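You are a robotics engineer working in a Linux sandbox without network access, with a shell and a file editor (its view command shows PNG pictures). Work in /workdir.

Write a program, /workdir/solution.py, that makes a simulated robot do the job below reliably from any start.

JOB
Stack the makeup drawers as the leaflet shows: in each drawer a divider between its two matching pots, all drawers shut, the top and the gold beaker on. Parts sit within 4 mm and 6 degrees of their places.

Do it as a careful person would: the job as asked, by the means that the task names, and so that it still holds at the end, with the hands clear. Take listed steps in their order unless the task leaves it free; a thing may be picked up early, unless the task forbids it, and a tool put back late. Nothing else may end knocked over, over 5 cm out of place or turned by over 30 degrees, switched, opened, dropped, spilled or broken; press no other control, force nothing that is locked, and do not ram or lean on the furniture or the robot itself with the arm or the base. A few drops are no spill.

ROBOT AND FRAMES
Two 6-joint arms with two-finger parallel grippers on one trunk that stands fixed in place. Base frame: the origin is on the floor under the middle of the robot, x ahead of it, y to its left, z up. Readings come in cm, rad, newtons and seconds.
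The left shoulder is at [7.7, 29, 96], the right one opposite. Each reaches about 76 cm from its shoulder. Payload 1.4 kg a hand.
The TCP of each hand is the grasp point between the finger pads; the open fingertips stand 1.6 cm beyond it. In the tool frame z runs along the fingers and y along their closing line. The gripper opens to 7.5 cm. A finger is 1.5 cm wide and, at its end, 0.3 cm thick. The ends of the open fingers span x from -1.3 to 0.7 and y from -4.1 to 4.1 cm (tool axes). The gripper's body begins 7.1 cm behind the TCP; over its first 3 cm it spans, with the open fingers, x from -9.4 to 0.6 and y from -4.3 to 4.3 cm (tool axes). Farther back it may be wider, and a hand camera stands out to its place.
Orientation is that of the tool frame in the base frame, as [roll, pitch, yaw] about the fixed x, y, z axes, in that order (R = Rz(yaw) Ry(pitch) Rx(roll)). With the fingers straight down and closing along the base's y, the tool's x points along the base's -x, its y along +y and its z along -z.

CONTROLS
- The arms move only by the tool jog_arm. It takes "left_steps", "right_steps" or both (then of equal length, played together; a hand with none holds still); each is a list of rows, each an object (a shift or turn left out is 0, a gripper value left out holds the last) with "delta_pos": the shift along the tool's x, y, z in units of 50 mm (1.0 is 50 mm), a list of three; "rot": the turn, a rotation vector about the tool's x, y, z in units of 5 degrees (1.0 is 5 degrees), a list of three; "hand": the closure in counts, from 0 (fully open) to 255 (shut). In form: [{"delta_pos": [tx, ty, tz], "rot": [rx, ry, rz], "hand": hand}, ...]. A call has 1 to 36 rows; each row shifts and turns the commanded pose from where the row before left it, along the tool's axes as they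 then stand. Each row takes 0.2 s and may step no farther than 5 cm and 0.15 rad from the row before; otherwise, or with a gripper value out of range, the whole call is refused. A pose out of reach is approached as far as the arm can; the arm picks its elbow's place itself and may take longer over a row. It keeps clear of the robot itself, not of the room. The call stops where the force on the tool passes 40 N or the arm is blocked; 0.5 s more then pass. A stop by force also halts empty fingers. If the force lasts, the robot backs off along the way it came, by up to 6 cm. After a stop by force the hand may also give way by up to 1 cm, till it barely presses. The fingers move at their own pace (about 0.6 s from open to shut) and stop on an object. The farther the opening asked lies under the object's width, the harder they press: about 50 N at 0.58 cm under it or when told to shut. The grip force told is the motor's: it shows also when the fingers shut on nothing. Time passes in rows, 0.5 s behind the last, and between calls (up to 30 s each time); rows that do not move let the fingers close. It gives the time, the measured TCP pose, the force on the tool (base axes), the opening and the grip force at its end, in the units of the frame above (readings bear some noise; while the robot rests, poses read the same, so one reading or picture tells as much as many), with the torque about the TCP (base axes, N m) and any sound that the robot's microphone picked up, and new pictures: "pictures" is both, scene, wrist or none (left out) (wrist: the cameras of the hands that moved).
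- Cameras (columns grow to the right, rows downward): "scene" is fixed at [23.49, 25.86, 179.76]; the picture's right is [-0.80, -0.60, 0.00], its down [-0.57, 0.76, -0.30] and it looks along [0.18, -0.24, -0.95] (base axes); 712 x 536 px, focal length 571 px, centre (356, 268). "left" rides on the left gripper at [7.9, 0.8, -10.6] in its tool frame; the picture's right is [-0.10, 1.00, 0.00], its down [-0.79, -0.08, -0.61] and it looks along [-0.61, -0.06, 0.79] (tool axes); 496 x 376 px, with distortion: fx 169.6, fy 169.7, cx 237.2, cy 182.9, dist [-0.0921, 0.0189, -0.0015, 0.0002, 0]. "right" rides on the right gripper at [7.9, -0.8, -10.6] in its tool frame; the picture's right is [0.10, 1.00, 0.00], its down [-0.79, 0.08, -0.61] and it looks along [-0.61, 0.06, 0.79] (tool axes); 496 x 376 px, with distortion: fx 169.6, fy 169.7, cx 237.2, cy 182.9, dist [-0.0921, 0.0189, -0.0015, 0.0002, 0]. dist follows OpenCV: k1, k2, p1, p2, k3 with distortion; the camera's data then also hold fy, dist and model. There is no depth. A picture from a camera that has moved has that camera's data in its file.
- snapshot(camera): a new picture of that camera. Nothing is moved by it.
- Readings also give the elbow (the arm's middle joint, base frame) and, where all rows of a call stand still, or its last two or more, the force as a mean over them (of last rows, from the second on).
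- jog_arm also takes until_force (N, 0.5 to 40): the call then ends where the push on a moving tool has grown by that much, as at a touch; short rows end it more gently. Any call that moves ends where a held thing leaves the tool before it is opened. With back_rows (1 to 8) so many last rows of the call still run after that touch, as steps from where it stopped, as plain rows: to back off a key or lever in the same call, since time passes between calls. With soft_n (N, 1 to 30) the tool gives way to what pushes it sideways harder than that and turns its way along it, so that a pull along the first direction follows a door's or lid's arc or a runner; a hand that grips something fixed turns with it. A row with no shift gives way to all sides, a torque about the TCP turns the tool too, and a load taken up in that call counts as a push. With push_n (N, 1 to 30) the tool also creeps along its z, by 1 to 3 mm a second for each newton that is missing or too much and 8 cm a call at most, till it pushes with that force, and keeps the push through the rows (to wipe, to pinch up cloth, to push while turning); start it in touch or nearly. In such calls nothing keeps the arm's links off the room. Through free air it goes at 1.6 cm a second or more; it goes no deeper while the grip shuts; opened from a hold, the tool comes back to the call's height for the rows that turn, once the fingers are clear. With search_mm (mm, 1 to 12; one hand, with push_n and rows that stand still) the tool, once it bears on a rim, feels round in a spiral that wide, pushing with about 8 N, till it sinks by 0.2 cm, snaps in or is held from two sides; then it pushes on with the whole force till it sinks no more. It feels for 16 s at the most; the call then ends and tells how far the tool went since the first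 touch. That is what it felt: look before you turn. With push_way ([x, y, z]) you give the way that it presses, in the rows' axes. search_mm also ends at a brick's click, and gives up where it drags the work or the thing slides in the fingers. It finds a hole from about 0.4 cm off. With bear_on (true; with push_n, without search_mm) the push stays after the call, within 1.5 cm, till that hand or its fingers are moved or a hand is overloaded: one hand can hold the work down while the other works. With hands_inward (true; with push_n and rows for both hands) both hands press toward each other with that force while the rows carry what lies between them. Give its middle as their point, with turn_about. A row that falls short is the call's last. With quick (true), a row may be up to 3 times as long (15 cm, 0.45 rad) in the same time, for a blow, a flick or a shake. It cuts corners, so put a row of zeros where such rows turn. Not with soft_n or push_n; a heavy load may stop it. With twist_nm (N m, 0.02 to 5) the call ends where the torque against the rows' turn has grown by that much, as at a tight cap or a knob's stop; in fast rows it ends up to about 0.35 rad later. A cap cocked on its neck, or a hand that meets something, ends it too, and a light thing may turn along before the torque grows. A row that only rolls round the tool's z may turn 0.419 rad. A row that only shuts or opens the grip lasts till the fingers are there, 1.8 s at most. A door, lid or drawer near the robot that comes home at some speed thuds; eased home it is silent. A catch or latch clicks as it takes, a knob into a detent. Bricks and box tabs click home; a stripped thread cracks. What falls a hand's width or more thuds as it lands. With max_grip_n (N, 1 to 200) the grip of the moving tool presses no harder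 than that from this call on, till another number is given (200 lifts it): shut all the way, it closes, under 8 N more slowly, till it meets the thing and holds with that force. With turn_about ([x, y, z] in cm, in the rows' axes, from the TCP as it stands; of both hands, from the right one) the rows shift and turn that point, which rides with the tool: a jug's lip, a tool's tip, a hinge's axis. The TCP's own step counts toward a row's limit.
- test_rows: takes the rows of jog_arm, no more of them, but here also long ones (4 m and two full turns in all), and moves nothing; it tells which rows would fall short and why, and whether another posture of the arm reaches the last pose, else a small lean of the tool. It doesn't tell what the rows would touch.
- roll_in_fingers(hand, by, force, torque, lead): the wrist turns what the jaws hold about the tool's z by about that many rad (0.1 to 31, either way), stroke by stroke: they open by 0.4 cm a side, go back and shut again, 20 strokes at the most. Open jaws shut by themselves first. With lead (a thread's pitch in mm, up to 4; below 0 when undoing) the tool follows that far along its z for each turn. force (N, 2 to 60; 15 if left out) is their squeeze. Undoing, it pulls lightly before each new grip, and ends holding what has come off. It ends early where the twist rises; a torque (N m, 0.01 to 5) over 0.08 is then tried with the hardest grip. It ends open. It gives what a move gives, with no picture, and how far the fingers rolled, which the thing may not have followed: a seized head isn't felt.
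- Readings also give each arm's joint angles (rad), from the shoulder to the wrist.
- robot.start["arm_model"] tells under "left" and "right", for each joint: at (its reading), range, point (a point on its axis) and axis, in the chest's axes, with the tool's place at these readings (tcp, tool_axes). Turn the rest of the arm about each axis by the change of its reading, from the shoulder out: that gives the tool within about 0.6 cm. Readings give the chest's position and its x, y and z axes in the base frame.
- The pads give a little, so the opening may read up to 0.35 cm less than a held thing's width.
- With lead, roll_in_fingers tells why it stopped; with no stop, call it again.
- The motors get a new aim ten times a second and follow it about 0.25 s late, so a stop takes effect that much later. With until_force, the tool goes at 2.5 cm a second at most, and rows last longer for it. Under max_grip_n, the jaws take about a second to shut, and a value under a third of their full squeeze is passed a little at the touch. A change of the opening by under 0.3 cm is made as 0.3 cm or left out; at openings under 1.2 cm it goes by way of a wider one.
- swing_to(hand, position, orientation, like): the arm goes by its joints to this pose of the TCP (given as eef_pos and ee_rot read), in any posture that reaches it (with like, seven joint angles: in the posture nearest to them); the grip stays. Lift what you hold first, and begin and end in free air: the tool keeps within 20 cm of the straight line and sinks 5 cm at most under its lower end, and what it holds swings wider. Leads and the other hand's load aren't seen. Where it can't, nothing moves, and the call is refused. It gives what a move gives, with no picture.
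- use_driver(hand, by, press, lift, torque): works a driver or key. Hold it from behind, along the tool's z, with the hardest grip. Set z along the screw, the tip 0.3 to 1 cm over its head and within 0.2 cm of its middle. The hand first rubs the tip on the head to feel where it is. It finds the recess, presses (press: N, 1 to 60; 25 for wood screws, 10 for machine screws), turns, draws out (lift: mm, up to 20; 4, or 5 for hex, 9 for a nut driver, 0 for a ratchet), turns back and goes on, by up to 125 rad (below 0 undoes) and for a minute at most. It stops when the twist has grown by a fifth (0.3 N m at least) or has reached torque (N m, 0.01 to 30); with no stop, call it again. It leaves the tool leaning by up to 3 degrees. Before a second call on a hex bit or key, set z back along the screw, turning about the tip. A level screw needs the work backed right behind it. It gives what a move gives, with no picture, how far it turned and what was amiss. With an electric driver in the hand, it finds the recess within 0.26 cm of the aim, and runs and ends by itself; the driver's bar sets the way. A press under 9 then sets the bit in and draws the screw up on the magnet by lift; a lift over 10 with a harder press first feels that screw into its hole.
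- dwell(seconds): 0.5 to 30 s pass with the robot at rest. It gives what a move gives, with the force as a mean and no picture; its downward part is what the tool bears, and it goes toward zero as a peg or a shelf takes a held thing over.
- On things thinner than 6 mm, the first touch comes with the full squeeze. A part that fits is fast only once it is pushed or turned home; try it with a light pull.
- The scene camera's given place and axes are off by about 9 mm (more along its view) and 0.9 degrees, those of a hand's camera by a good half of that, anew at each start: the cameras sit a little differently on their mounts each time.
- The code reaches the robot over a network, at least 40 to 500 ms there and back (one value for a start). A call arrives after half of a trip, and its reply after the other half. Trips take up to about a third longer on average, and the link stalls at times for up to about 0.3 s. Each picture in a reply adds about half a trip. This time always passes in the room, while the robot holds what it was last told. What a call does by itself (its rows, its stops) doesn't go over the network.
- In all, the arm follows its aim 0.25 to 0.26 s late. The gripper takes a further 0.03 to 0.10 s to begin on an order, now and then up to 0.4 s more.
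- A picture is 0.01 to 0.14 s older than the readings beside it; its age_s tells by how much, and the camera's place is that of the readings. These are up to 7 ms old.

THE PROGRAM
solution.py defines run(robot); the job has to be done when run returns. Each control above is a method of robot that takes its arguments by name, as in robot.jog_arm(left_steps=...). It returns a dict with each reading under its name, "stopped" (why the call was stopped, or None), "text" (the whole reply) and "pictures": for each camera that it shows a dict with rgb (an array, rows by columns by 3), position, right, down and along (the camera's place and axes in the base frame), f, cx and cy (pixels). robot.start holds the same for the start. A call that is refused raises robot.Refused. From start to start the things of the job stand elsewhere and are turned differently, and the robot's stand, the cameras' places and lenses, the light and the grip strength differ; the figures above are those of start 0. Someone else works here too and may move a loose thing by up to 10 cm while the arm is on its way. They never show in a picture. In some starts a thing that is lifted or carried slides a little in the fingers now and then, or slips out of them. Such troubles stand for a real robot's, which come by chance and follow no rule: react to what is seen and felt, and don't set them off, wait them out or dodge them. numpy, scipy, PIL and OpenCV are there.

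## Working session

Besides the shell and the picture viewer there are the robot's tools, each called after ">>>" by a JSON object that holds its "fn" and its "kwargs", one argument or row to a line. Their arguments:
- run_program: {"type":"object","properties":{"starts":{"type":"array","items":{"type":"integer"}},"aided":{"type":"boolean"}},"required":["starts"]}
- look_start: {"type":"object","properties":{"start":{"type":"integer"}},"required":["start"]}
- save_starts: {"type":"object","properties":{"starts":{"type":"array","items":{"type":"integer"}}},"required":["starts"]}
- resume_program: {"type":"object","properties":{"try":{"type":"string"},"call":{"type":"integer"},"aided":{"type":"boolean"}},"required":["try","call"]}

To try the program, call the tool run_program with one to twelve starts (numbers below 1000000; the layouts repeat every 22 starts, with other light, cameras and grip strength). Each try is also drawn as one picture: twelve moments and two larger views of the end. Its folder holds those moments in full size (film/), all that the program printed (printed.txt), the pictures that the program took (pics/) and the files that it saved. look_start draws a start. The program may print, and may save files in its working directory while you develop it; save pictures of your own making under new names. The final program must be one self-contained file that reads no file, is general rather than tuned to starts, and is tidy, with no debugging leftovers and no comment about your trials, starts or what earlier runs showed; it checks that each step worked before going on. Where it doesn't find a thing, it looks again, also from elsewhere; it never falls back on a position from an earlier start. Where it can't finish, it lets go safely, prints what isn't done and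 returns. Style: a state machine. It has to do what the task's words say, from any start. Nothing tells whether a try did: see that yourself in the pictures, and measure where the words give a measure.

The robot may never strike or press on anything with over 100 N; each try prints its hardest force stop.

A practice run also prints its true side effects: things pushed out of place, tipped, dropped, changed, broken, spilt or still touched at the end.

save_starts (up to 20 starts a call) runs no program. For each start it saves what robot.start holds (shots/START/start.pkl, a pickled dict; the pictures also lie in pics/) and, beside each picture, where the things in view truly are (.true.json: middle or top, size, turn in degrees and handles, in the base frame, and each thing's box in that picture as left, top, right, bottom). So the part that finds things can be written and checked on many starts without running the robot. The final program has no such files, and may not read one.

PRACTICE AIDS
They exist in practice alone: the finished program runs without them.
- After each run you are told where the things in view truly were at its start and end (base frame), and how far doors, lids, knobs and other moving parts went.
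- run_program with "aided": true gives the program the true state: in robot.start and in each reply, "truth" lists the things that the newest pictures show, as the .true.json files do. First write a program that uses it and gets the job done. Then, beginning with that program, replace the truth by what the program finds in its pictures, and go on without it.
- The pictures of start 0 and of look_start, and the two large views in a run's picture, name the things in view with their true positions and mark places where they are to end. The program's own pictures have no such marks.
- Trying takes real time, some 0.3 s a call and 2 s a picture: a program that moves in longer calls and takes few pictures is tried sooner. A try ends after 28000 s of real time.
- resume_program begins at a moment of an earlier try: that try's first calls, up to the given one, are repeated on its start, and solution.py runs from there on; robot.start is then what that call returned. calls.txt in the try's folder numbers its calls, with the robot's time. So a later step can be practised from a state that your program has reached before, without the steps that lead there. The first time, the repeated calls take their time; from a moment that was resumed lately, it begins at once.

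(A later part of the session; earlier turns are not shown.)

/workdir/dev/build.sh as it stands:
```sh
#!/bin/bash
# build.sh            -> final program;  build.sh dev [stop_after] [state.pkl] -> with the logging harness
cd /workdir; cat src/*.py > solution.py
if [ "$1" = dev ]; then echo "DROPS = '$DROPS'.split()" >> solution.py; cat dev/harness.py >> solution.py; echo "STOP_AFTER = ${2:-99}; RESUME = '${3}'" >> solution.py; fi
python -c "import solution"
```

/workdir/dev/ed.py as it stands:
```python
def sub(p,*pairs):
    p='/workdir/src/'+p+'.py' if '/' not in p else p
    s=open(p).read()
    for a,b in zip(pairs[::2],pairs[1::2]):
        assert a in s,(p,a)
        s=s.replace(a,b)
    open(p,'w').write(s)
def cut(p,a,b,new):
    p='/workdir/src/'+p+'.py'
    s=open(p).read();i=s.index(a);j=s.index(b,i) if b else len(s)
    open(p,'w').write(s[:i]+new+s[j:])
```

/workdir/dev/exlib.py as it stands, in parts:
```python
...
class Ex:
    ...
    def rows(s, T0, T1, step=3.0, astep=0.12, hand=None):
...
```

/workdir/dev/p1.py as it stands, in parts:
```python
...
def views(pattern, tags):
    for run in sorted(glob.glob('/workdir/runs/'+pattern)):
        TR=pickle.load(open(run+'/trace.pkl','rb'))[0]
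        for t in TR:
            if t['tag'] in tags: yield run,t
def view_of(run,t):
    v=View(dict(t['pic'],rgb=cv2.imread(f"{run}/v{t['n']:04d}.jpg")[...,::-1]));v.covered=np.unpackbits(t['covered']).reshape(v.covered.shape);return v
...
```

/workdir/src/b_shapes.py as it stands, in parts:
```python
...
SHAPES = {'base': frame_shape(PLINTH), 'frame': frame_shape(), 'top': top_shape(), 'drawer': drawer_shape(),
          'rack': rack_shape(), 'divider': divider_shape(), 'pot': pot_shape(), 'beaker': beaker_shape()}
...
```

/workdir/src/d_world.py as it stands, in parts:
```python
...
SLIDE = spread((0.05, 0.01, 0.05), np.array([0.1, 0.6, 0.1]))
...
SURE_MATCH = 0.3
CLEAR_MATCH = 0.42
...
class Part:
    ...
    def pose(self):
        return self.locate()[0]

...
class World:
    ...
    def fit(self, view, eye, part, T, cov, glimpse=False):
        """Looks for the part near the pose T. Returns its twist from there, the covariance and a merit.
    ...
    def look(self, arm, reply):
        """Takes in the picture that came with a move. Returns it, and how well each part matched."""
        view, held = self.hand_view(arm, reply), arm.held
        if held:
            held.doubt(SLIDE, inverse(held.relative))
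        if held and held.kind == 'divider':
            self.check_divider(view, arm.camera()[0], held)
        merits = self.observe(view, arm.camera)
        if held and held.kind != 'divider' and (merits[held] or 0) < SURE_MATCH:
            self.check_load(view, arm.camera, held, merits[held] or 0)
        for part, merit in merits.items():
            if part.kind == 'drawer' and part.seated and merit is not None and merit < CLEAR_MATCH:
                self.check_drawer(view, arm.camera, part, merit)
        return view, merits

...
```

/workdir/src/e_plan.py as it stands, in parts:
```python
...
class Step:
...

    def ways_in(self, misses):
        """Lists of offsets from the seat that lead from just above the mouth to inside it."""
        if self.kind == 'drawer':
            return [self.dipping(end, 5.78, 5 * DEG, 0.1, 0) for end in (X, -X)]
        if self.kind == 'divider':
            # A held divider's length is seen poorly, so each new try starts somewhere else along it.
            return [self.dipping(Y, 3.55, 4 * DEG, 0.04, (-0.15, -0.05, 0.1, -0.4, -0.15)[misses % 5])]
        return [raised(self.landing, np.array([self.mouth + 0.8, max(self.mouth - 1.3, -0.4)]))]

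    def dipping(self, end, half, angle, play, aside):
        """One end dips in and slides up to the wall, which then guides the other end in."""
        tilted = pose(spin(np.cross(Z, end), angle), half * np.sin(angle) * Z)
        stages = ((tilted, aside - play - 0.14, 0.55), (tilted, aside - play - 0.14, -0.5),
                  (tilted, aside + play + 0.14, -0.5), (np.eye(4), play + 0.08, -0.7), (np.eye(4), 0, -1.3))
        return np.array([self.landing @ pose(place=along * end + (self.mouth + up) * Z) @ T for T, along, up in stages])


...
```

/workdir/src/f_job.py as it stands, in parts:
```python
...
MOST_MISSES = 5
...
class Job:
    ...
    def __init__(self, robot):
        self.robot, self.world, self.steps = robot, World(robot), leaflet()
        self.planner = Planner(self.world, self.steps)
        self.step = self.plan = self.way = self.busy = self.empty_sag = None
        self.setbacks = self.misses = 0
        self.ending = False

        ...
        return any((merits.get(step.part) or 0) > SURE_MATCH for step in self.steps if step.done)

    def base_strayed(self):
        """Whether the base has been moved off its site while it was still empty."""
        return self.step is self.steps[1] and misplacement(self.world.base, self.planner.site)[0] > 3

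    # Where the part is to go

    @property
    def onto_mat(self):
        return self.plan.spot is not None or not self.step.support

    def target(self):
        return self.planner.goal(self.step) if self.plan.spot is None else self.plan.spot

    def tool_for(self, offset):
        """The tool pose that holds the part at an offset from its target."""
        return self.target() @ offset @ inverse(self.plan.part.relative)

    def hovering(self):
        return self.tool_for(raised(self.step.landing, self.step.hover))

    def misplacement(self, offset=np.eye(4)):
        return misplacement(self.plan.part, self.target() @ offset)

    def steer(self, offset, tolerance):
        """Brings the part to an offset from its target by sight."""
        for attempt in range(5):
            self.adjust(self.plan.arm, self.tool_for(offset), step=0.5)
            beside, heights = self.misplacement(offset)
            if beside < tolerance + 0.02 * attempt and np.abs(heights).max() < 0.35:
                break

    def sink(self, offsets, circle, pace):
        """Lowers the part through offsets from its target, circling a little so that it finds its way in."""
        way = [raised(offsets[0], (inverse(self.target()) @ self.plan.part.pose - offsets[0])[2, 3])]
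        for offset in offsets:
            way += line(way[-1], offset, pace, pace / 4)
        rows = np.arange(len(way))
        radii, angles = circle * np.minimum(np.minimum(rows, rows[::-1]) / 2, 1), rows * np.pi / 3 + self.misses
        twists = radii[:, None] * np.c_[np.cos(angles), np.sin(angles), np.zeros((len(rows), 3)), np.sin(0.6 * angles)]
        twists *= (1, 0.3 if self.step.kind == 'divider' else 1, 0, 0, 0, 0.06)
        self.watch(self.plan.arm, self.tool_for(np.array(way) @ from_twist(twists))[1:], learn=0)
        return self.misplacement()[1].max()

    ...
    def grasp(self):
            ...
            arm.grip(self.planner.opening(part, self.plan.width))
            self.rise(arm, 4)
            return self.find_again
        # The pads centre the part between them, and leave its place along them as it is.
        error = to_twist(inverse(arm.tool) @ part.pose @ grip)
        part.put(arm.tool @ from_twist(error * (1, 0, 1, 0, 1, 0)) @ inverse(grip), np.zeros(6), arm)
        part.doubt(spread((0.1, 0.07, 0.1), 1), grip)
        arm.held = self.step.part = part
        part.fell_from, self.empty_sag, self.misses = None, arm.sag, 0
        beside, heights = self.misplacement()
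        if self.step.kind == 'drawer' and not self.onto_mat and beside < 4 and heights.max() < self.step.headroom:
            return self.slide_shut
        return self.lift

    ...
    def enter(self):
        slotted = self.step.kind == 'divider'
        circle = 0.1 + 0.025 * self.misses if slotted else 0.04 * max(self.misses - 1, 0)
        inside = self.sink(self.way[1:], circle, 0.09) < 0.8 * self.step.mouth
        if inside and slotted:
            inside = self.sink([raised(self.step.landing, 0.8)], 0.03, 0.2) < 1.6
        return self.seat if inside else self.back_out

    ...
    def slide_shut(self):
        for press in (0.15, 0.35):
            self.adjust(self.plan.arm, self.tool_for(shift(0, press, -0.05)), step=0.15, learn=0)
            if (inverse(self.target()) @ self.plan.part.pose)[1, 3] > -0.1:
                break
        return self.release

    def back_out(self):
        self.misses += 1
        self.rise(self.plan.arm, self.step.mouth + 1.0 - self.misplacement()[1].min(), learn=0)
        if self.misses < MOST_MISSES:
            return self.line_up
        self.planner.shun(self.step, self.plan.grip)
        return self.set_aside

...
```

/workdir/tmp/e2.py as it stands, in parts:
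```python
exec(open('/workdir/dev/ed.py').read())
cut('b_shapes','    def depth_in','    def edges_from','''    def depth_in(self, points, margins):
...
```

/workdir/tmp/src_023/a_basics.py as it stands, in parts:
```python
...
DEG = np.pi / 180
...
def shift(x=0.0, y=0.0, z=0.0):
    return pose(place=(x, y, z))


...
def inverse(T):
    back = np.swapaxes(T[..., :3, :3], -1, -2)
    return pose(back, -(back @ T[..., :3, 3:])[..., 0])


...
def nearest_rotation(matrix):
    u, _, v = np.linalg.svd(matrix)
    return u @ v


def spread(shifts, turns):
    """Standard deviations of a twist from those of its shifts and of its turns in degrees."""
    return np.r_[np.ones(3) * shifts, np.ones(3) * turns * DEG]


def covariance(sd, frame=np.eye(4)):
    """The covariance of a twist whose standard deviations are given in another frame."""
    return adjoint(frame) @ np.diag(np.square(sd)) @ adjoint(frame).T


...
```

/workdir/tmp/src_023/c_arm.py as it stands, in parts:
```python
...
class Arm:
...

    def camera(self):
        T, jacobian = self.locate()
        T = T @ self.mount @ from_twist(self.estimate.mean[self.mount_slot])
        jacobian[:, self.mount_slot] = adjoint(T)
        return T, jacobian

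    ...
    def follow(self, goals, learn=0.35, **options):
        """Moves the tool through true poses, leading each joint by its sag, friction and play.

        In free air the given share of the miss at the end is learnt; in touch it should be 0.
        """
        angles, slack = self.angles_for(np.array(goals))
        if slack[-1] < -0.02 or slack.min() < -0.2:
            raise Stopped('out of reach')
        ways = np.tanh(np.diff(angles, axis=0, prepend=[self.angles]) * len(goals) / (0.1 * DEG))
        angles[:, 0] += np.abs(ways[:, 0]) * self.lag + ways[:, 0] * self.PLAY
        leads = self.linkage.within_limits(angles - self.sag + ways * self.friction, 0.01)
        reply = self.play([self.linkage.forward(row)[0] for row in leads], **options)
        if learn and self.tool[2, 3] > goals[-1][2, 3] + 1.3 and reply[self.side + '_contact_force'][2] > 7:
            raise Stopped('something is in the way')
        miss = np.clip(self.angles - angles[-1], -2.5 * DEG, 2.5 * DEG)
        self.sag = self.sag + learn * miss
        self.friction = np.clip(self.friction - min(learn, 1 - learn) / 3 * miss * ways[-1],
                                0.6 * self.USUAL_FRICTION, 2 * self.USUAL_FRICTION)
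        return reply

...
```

```bash
cd /workdir/dev; python dm.py '024*' | head -9 | cut -c1-130; python dm.py '021*' | head -8 | cut -c1-130; cat dm.py; cd ../runs; for r in 02[014]_*; do grep 'gold beaker' -A60 $r/log.txt | grep -E ' (release|check)' | tail -1 | awk '{printf "%s ", $10}' | cut -d/ -f1 | tr '\n' ' '; done; echo; grep -n "divider at 11" -A24 024_start182/log.txt | cut -d- -f2- | cut -c1-140 | sed -n 5,22p
```

```text
174 t19 #123 before 0.8 -2.3 41.0 / -3.8 -0.2 0.0 T 1.0 0.0 41.7 | after -2.7 0.2 30.0 / -0.6 0.6 -0.1 T -2.0 0.0 30.7 -180 1 Fz 3
174 t28 #195 before -0.3 -1.9 41.4 / -4.2 -0.2 -0.3 T 0.0 -1.0 41.7 | after -1.8 -3.5 31.5 / -1.8 1.0 0.6 T -1.0 -3.0 31.7 -179 3 
181 t10 #138 before 0.9 -2.0 40.0 / -4.0 -0.0 -0.2 T 1.1 -2.0 41.7 | after 0.1 0.2 30.5 / 0.1 0.5 0.0 T 1.1 -2.0 32.7 -0 1 Fz 2
182 t19 #202 before 0.1 -0.6 42.7 / -3.8 0.2 -0.4 T 0.0 -1.0 43.7 | after -2.5 1.5 29.7 / 0.6 0.9 0.3 T -2.0 0.0 30.7 0 1 Fz 8
182 t19 #205 before -0.2 -0.4 39.4 / -4.1 0.2 0.1 T 0.0 0.0 39.7 | after -2.6 1.2 30.1 / 0.4 0.9 0.2 T -3.0 0.0 30.7 0 1 Fz 4
182 t19 #208 before 0.7 1.5 41.8 / -3.8 0.2 -0.2 T 0.0 2.0 41.7 | after -3.2 3.7 32.2 / 1.0 0.8 0.2 T -3.0 3.0 32.7 0 2 Fz 4
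182 t19 #211 before -0.3 -4.5 40.2 / -4.2 0.1 0.2 T -1.0 -3.0 39.7 | after -1.9 0.2 30.9 / -0.1 0.7 0.2 T -2.0 1.0 30.7 0 1 Fz 5
182 t19 #214 before -0.1 -1.5 41.3 / -4.0 -0.0 -0.2 T -1.0 0.0 40.7 | after -2.8 0.5 31.4 / 0.0 0.9 0.2 T -3.0 1.0 30.7 0 1 Fz 4
183 t10 #210 before 1.0 -2.0 40.0 / -4.4 -0.2 -0.4 T 1.0 -1.0 40.7 | after -2.4 1.8 28.9 / 0.8 0.7 0.1 T -2.0 1.0 29.7 1 1 Fz 5
157 t37 #183 before -0.1 -1.1 39.2 / -3.9 -0.2 -0.1 T -2.1 -0.2 39.7 | after -3.8 5.1 31.4 / 1.0 1.4 0.0 T -5.2 2.9 32.7 -1 1 Fz 3
158 t19 #123 before 0.4 -1.8 40.2 / -3.6 0.1 -0.0 T 1.6 -2.6 40.7 | after 0.1 0.1 30.7 / -0.5 0.3 0.3 T -0.3 -1.3 31.7 0 2 Fz 1
159 t19 #201 before 0.2 -1.0 39.7 / -3.6 -0.2 -0.3 T 0.0 -2.0 40.7 | after -0.5 0.4 31.2 / 0.4 1.0 0.3 T 0.0 -2.0 32.7 0 2 Fz 4
160 t19 #195 before -0.8 -1.1 41.2 / -3.9 0.3 0.1 T -1.1 -1.0 42.7 | after -2.9 2.5 29.7 / 0.8 0.5 0.2 T -3.2 0.9 30.7 1 1 Fz 5
161 t10 #199 before 0.1 -1.7 40.8 / -3.9 -0.0 -0.1 T 1.3 -1.4 41.7 | after -1.7 -0.9 30.8 / -0.6 1.2 0.3 T -0.8 -1.0 31.7 0 2 Fz 6
162 t19 #135 before 0.0 -0.3 43.5 / -3.2 -0.1 -0.2 T 0.0 0.0 44.7 | after -1.9 0.3 31.3 / 0.1 0.5 0.7 T -2.0 -2.0 32.7 1 1 Fz 2
162 t19 #139 before -0.1 -0.5 40.8 / -4.0 -0.1 -0.1 T -0.0 -1.0 41.7 | after -2.1 2.6 30.4 / 0.9 0.3 0.2 T -2.0 1.0 30.7 0 1 Fz 7
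ok 72 [ 0.1 -0.5 31.3  0.1  0.1 14.5] [ 0.7  1.  11.1  0.5  0.5  6. ]
import re,glob,sys
rows=[]
for run in sorted(sum([glob.glob('/workdir/runs/'+p) for p in sys.argv[1:]],[])):
    for s in open(run+'/log.txt').read().split('APPROACH')[1:]:
        if 'divider' not in s.split('\n')[0]: continue
        L=s.split('\n');tilt=re.search(r'tilt (\d+)',s).group(1)
        for i,l in enumerate(L):
            if ' enter ' in l:
                g=lambda l:re.search(r'#(\d+).*Fz(\S+).*P@g (\S+) (\S+) (\S+)/(\S+) (\S+) (\S+) TRUE (\S+) (\S+) (\S+) (\S+) t(\d+)',l)
                a,b=g(L[i-1]),g(l)
                if a and b: rows.append((run[-3:],tilt,'back_ou' in L[i+1],a.groups(),b.groups()))
for r,t,m,a,b in rows:
    if m: print(r,'t'+t,'#'+b[0],'before',*a[2:5],'/',*a[5:8],'T',*a[8:11],'| after',*b[2:5],'/',*b[5:8],'T',*b[8:13],'Fz',b[1])
import numpy as np
for m in(0,1):
    A=np.array([[float(x) for x in a[8:11]]+[float(x) for x in b[8:11]] for r,t,k,a,b in rows if k==m]);print('miss' if m else 'ok',len(A),A.mean(0).round(1),A.std(0).round(1))
-0.6 -0.4 -0.8 0.0 -1.1 -0.6 -0.5 -0.5 0.1 -0.2 -0.1 -0.3 -1.0 -0.3 -0.2 -0.2 -0.5 -0.2 -0.3 0.1 -0.3 -0.2 -0.6 -0.1 -0.4 -1.0 -0.2 -0.9 -0.4 -0.4 0.2 0.2 -0.2 -0.6 
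 #199 lift r w0.32 Fz-2 off-0.8 P@g 240.0 145.9 -76.1/-0.2 0.3 1.8 hand -2.5 -0.2 -3.5/0.2 -0.3 -0.1 TRUE 241.0 145.0 -75.3 2 t0 | di*53
 #200 bring r w0.32 Fz-1 off-0.2 P@g 0.3 1.4 63.9/-0.0 0.1 0.3 hand -2.8 -0.2 -3.7/0.2 -0.3 -0.2 TRUE 0.0 0.0 64.7 0 t0 | dr48 di*62
 #201 line_up r w0.32 Fz-0 off0.2 P@g 0.1 -0.6 42.7/-3.8 0.2 -0.4 TRUE 0.0 -1.0 43.7 0 t4 | dr52 di*64
 #202 enter r w0.32 Fz8 off1.3 P@g -2.5 1.5 29.7/0.6 0.9 0.3 TRUE -2.0 0.0 30.7 0 t1 | dr51 di*63 dr26
 #203 back_ou r w0.32 Fz-1 off-0.7 P@g -2.4 1.0 40.6/0.4 0.9 0.4 hand -2.7 -0.2 -4.0/0.1 -0.2 -0.0 TRUE -2.0 0.0 40.7 0 t1 | dr53 di*62 dr29
 #204 line_up r w0.32 Fz-1 off-0.1 P@g -0.2 -0.4 39.4/-4.1 0.2 0.1 TRUE 0.0 0.0 39.7 0 t4 | dr53 di*67
 #205 enter r w0.32 Fz4 off0.7 P@g -2.6 1.2 30.1/0.4 0.9 0.2 TRUE -3.0 0.0 30.7 0 t1 | dr53 di*64 dr29
 #206 back_ou r w0.32 Fz-1 off-0.4 P@g -3.1 1.7 44.2/0.5 1.0 0.1 hand -2.6 -0.3 -4.4/-0.0 -0.0 0.1 TRUE -3.0 1.0 44.7 0 t1 | dr54 di*61 dr32
 #207 line_up r w0.32 Fz-1 off0.1 P@g 0.7 1.5 41.8/-3.8 0.2 -0.2 TRUE 0.0 2.0 41.7 0 t3 | dr53 di*68
 #208 enter r w0.32 Fz4 off0.8 P@g -3.2 3.7 32.2/1.0 0.8 0.2 TRUE -3.0 3.0 32.7 0 t2 | dr55 di*58 dr27
 #209 back_ou r w0.32 Fz-1 off-0.6 P@g -3.4 3.7 42.7/1.0 0.8 0.2 hand -2.4 -0.4 -5.0/-0.0 0.2 0.1 TRUE -4.0 4.0 42.7 0 t2 | dr52 di*57 dr30
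 #210 line_up r w0.32 Fz-1 off-0.1 P@g -0.3 -4.5 40.2/-4.2 0.1 0.2 TRUE -1.0 -3.0 39.7 0 t4 | dr54 di*64 dr34
 #211 enter r w0.32 Fz5 off0.7 P@g -1.9 0.2 30.9/-0.1 0.7 0.2 TRUE -2.0 1.0 30.7 0 t1 | dr55 di*62 dr28
 #212 back_ou r w0.32 Fz-1 off-0.5 P@g -2.6 0.1 42.8/-0.2 0.8 0.2 hand -2.2 -0.4 -5.5/-0.1 0.3 0.2 TRUE -3.0 1.0 41.7 0 t1 | dr53 di*62 dr31
 #213 line_up r w0.32 Fz-2 off-0.0 P@g -0.1 -1.5 41.3/-4.0 -0.0 -0.2 TRUE -1.0 0.0 40.7 0 t3 | dr54 di*66 dr33
 #214 enter r w0.32 Fz4 off0.7 P@g -2.8 0.5 31.4/0.0 0.9 0.2 TRUE -3.0 1.0 30.7 0 t1 | dr49 di*60 dr32
 #215 back_ou r w0.32 Fz-2 off-0.6 P@g -3.4 -0.4 42.4/-0.2 0.9 0.3 hand -2.0 -0.5 -6.0/-0.2 0.5 0.2 TRUE -4.0 1.0 41.7 1 t1 | dr53 di*61 dr2
SET_ASIDE 
```

```bash
cd /workdir/dev; cat p1.py | head -30; python show.py '024_start180' 86 88 && echo ok
```

```text
exec(open('/workdir/dev/lib.py').read())
def views(pattern, tags):
    for run in sorted(glob.glob('/workdir/runs/'+pattern)):
        TR=pickle.load(open(run+'/trace.pkl','rb'))[0]
        for t in TR:
            if t['tag'] in tags: yield run,t
def view_of(run,t):
    v=View(dict(t['pic'],rgb=cv2.imread(f"{run}/v{t['n']:04d}.jpg")[...,::-1]));v.covered=np.unpackbits(t['covered']).reshape(v.covered.shape);return v
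if __name__=='__main__':
    rs=np.arange(1.6,2.1,.02);zs=np.arange(-.3,3,.04);acc=np.zeros((len(zs),len(rs)));N=0;fl=np.zeros((len(zs),len(rs)))
    for run,t in views('013*',('grasp','approach')):
        eye=t['eye']
        for k,c,T,h in t['parts']:
            if k!='pot' or h or T[2,3]>75.2 or length(T[:3,3]-eye[:3,3])>21: continue
            e=(inverse(T)@eye)[:3,3];el=np.arctan2(e[2]-1.3,length(e[:2]))
            if el>70*DEG: continue
            v=view_of(run,t);rel=inverse(eye)@T
            if not v.shows(carry(rel,np.array([[0,0,1.]]))).all(): continue
            g=np.log(v.image+12);gx,gy=cv2.Sobel(g,cv2.CV_32F,1,0),cv2.Sobel(g,cv2.CV_32F,0,1);m=np.sqrt((gx**2+gy**2).sum(2))
            a0=np.arctan2(e[1],e[0]);A=a0+np.linspace(-1.2,1.2,25)
            P=np.stack(np.broadcast_arrays(rs[None,:,None]*np.cos(A),rs[None,:,None]*np.sin(A),zs[:,None,None]),-1)
            u=v.project(carry(rel,P.reshape(-1,3))).astype(np.float32).reshape(len(zs)*len(rs),-1,2)
            acc+=cv2.remap(m,u,None,cv2.INTER_LINEAR).mean(1).reshape(acc.shape);N+=1
            d=np.arccos(1.9/length(e[:2]));A=a0+np.array([-d,d])
            P=np.stack(np.broadcast_arrays(rs[None,:,None]*np.cos(A),rs[None,:,None]*np.sin(A),zs[:,None,None]),-1)
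            u=v.project(carry(rel,P.reshape(-1,3))).astype(np.float32).reshape(len(zs)*len(rs),-1,2)
            fl+=cv2.remap(m,u,None,cv2.INTER_LINEAR).mean(1).reshape(acc.shape)
    print(N);acc/=N;fl/=N
    for lo,hi in((-.3,.6),(.9,2.1),(2.2,3)):
        s=(zs>=lo)&(zs<hi);i,j=np.unravel_index(acc[s].argmax(),acc[s].shape);print('ring z',zs[s][i].round(2),'r',rs[j].round(2),acc[s].max().round(2),'| at r1.9: z',zs[s][acc[s][:,15].argmax()].round(2),'at r1.8',zs[s][acc[s][:,10].argmax()].round(2))
ok
```

View /workdir/tmp/s.png

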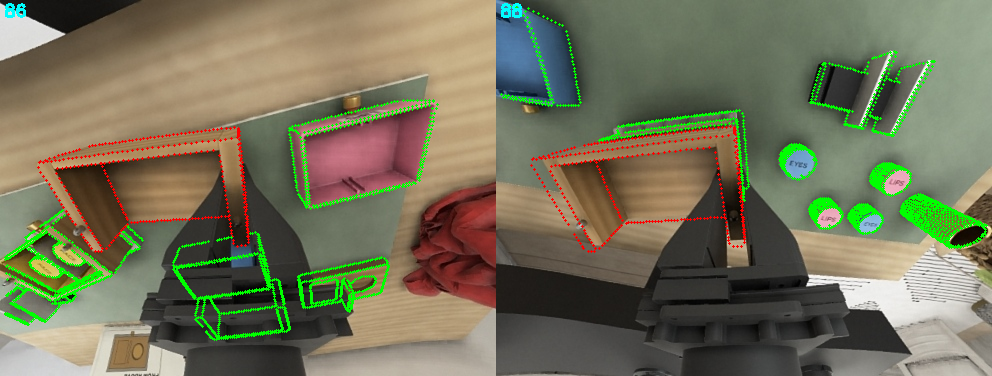

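```bash
cd /workdir/dev; cat > t9.py <<'E'
from p1 import *
class W(World):
    def __init__(s): pass
class P:
    def __init__(s,k,c,T,h):
        s.kind,s.colour,s.shape,s.pose,s.holder,s.found=k,c,SHAPES[k],T,h,True
        s.patches=[(c if n=='own' else n,p) for n,p in s.shape.patches.items()]
import collections
S=collections.defaultdict(list)
for run,t in views(sys.argv[1],('lift','bring','line_up','back_out','find_tower')):
    w=W();w.parts=[P(*p) for p in t['parts']]
    h=[p for p in w.parts if p.holder and p.kind!='divider']
    if not h or t['tag']=='line_up' and t['n']%3: continue
    h=h[0];v=view_of(run,t);eye=t['eye']
    a=w.fit(v,eye,h,h.pose,covariance(spread(.03,.2)),True)
    if not a: continue
    S[h.kind].append(a[2])
    if a[2]>.52: continue
    # tool frame ~ camera frame turned back by the mount pitch
    tool=eye@inverse(MOUNT) if 'MOUNT' in globals() else None
    if tool is None:
        M=pose(nearest_rotation(np.array([[0,1,0],[-.79,0,-.61],[-.61,0,.79]]).T),(7.9,0,-10.6));tool=eye@inverse(M)
    b=w.fit(v,eye,h,h.pose,covariance(spread(.05,.3))+covariance(10*SLIDE,inverse(h.pose)@tool),True)
    if b and b[2]>a[2]+.06: print(run[-3:],t['n'],t['tag'][:5],h.kind,'%.2f>%.2f'%(a[2],b[2]),(b[0][:3]*10).round(0),(b[0][3:]/DEG).round(0))
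for k,m in S.items(): print(k,len(m),np.percentile(m,[2,10,50]).round(2))
E
(python t9.py '024*' > ../tmp/a.txt & python t9.py '021*' > ../tmp/b.txt; wait); awk '!/^180.*frame/ || n++<4' ../tmp/a.txt | cut -c1-90 | tail -30; cut -c1-90 ../tmp/b.txt | tail -22
```

```text
172 175 bring drawer 0.41>0.49 [ 1. -0. -1.] [ 0. -1. -0.]
172 176 find_ drawer 0.40>0.48 [ 1. -0. -1.] [ 0. -1. -0.]
172 177 find_ drawer 0.40>0.49 [ 1. -0. -1.] [ 0. -1.  0.]
174 255 line_ beaker 0.38>0.45 [1. 1. 0.] [ 0. -0. -0.]
175 62 bring pot 0.51>0.60 [ 1. -0.  1.] [-0. -2. -0.]
178 118 bring drawer 0.42>0.55 [ 2. -0. -2.] [-0. -3. -0.]
180 87 bring frame 0.33>0.50 [ 0. -1. -7.] [ 0. -0. -0.]
180 90 line_ frame 0.37>0.51 [ 1. -1. -8.] [ 1.  0. -0.]
180 93 line_ frame 0.38>0.51 [-0. -1. -9.] [ 1. -0. -0.]
180 96 back_ frame 0.38>0.50 [-0. -1. -9.] [ 1.  0. -0.]
182 87 bring pot 0.50>0.58 [1. 0. 0.] [ 0. -3. -0.]
182 156 bring pot 0.51>0.61 [ 1. -0.  1.] [ 0. -2. -0.]
183 165 bring frame 0.24>0.31 [ 8. -1. -6.] [ -1. -13.   0.]
base 45 [0.39 0.49 0.55]
drawer 104 [0.41 0.46 0.51]
pot 174 [0.47 0.52 0.59]
frame 107 [0.32 0.38 0.53]
top 39 [0.22 0.35 0.51]
beaker 51 [0.31 0.38 0.47]
153 59 lift pot 0.50>0.61 [ 1.  0. -0.] [ 0. -3. -0.]
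153 142 bring pot 0.52>0.59 [ 1. -0.  0.] [ 0. -2. -0.]
159 47 lift drawer 0.47>0.59 [ 1. -0. -3.] [-0. -5.  0.]
159 48 bring drawer 0.41>0.55 [ 1. -0. -2.] [-0. -4.  0.]
159 105 bring frame 0.38>0.54 [-1. -0. -4.] [ 0. -1. -0.]
159 185 bring drawer 0.39>0.51 [ 1. -0. -2.] [-0. -3.  0.]
159 186 line_ drawer 0.41>0.53 [ 1. -1. -2.] [-0. -3. -0.]
161 158 bring frame 0.36>0.65 [11. -0.  2.] [ -1. -19.   0.]
162 266 lift beaker 0.40>0.50 [-0.  1. -0.] [-0.  0.  0.]
base 51 [0.47 0.49 0.55]
drawer 93 [0.41 0.47 0.52]
pot 172 [0.51 0.54 0.6 ]
frame 85 [0.27 0.41 0.53]
top 39 [0.23 0.39 0.49]
beaker 41 [0.28 0.33 0.49]
```

```bash
cd /workdir/runs; python - <<'E'
import glob,re,collections,numpy as np
S=collections.defaultdict(list)
for r in glob.glob('02[14]_*'):
    for l in open(r+'/log.txt'):
        m=re.match(r' #\d+ (\w+) \w w\S+ Fz(\S+) off(\S+)',l)
        if m and not('start180' in r and 'fr*' in l): S[m[1]].append((float(m[3]),float(m[2])))
for k,v in S.items():
    v=np.array(v);print(k,len(v),np.percentile(v[:,0],[0,1,50,99,100]).round(1),np.percentile(v[:,1],[0,1,50,99,100]).round(0))
E
```

```text
survey 197 [-0.5 -0.4 -0.1  0.3  0.4] [-4. -3.  0.  2.  3.]
recover 1 [-0.2 -0.2 -0.2 -0.2 -0.2] [-0. -0. -0. -0. -0.]
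approac 913 [-1.1 -0.6  0.1  0.7  0.8] [-3. -2.  0.  2.  3.]
grasp 457 [-0.9 -0.6  0.3  0.7  0.9] [-2. -2.  1.  3.  4.]
lift 452 [-5.  -4.5 -0.7  0.   0.1] [-10.  -9.  -2.   0.   0.]
bring 418 [-4.  -3.2 -0.3  0.4  0.6] [-7. -7. -0.  3.  3.]
stand_o 70 [-4.  -3.7 -1.7  1.2  1.3] [-7. -6. -3.  7.  8.]
release 417 [-1.  -0.9 -0.5  0.5  0.7] [-5. -4. -1.  1.  2.]
line_up 832 [-1.1 -1.  -0.2  0.5  0.7] [-6. -5.  0.  2.  4.]
enter 478 [-0.7 -0.5  0.2  1.1  1.5] [-4. -2.  1.  5.  8.]
seat 682 [-0.9 -0.8  0.2  1.3  1.8] [-4. -2.  1.  6.  9.]
slide_s 81 [-0.3 -0.2  0.1  0.4  0.5] [-2. -2.  0.  2.  3.]
back_ou 24 [-1.1 -1.1 -0.5  0.1  0.1] [-6. -5. -1.  2.  2.]
check 1 [-0.5 -0.5 -0.5 -0.5 -0.5] [-2. -2. -2. -2. -2.]
find_dr 3 [-0.4 -0.4 -0.4 -0.4 -0.4] [-1. -1. -1. -1. -1.]
find_ag 2 [-0.1 -0.1 -0.  -0.   0. ] [-1. -1. -0. -0.  0.]
find_to 12 [-0.7 -0.7 -0.4  0.1  0.1] [-2. -2. -2.  0.  0.]
```

```bash
cd /workdir; python - <<'E'
exec(open('/workdir/dev/ed.py').read())
sub('c_arm',
"""    def camera(self):
""",'''    @property
    def borne(self):
        """Whether something holds the tool up above its commanded height."""
        return self.reading[2, 3] > self.aim[2, 3] + 1.0

    def camera(self):
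''',
"""        miss = np.clip(self.angles - angles[-1], -2.5 * DEG, 2.5 * DEG)
""","""        miss = np.clip(self.angles - angles[-1], -2.5 * DEG, 2.5 * DEG) * (not self.borne)
""")
sub('d_world',"""(merits[held] or 0) < SURE_MATCH:""","""(merits[held] or 0) < CLEAR_MATCH:""")
sub('e_plan',
"""    def ways_in(self, misses):
        \"\"\"Lists of offsets from the seat that lead from just above the mouth to inside it.\"\"\"
""","""    def ways_in(self, misses):
        \"\"\"Lists of offsets from the seat that lead from just above the mouth to inside it.

        The misses are the offsets at which earlier tries got stuck.
        \"\"\"
""",
"""            # A held divider's length is seen poorly, so each new try starts somewhere else along it.
            return [self.dipping(Y, 3.55, 4 * DEG, 0.04, (-0.15, -0.05, 0.1, -0.4, -0.15)[misses % 5])]
""","""            # A held divider's length is seen poorly, so each new try starts somewhere else along it,
            # and against the side to which it slid off.
            along = (-0.15, -0.05, 0.1, -0.4, -0.15)[len(misses) % 5]
            across = np.clip(-0.5 * misses[-1][0, 3], -0.15, 0.15) if misses else 0
            return [shift(across) @ self.dipping(Y, 3.55, 4 * DEG, 0.04, along)]
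""")
sub('f_job',
"""        self.setbacks = self.misses = 0
""","""        self.setbacks, self.misses = 0, []
""",
"""            if beside < tolerance + 0.02 * attempt and np.abs(heights).max() < 0.35:
""","""            if self.plan.arm.borne or beside < tolerance + 0.02 * attempt and np.abs(heights).max() < 0.35:
""",
"""        radii, angles = circle * np.minimum(np.minimum(rows, rows[::-1]) / 2, 1), rows * np.pi / 3 + self.misses
""","""        radii, angles = circle * np.minimum(np.minimum(rows, rows[::-1]) / 2, 1), rows * np.pi / 3 + len(self.misses)
""",
"""self.misses = None, arm.sag, 0""","""self.misses = None, arm.sag, []""",
"""        circle = 0.1 + 0.025 * self.misses if slotted else 0.04 * max(self.misses - 1, 0)
""","""        circle = 0.1 + 0.025 * len(self.misses) if slotted else 0.04 * len(self.misses[1:])
""",
"""        self.misses += 1
""","""        self.misses.append(self.offset())
""",
"""        if self.misses < MOST_MISSES:""","""        if len(self.misses) < MOST_MISSES:""",
"""    def misplacement(self, offset=np.eye(4)):
""",'''    def offset(self):
        """The part's pose as seen from its target."""
        return inverse(self.target()) @ self.plan.part.pose

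    def misplacement(self, offset=np.eye(4)):
''',
"""(inverse(self.target()) @ self.plan.part.pose - offsets[0])[2, 3])]""","""(self.offset() - offsets[0])[2, 3])]""",
"""            if (inverse(self.target()) @ self.plan.part.pose)[1, 3] > -0.1:""","""            if self.offset()[1, 3] > -0.1:""")
E
grep -n "misses" src/f_job.py | cut -c1-140; awk 'length>120{print FILENAME": "FNR}' src/*.py; dev/build.sh dev
```

```text
25:        self.setbacks, self.misses = 0, []
167:        radii, angles = circle * np.minimum(np.minimum(rows, rows[::-1]) / 2, 1), rows * np.pi / 3 + len(self.misses)
262:        part.fell_from, self.empty_sag, self.misses = None, arm.sag, []
322:        self.way = max(self.step.ways_in(self.misses), key=lambda way: arm.angles_for(self.tool_for(way))[1].min())
334:        circle = 0.1 + 0.025 * len(self.misses) if slotted else 0.04 * len(self.misses[1:])
363:        self.misses.append(self.offset())
365:        if len(self.misses) < MOST_MISSES:
```

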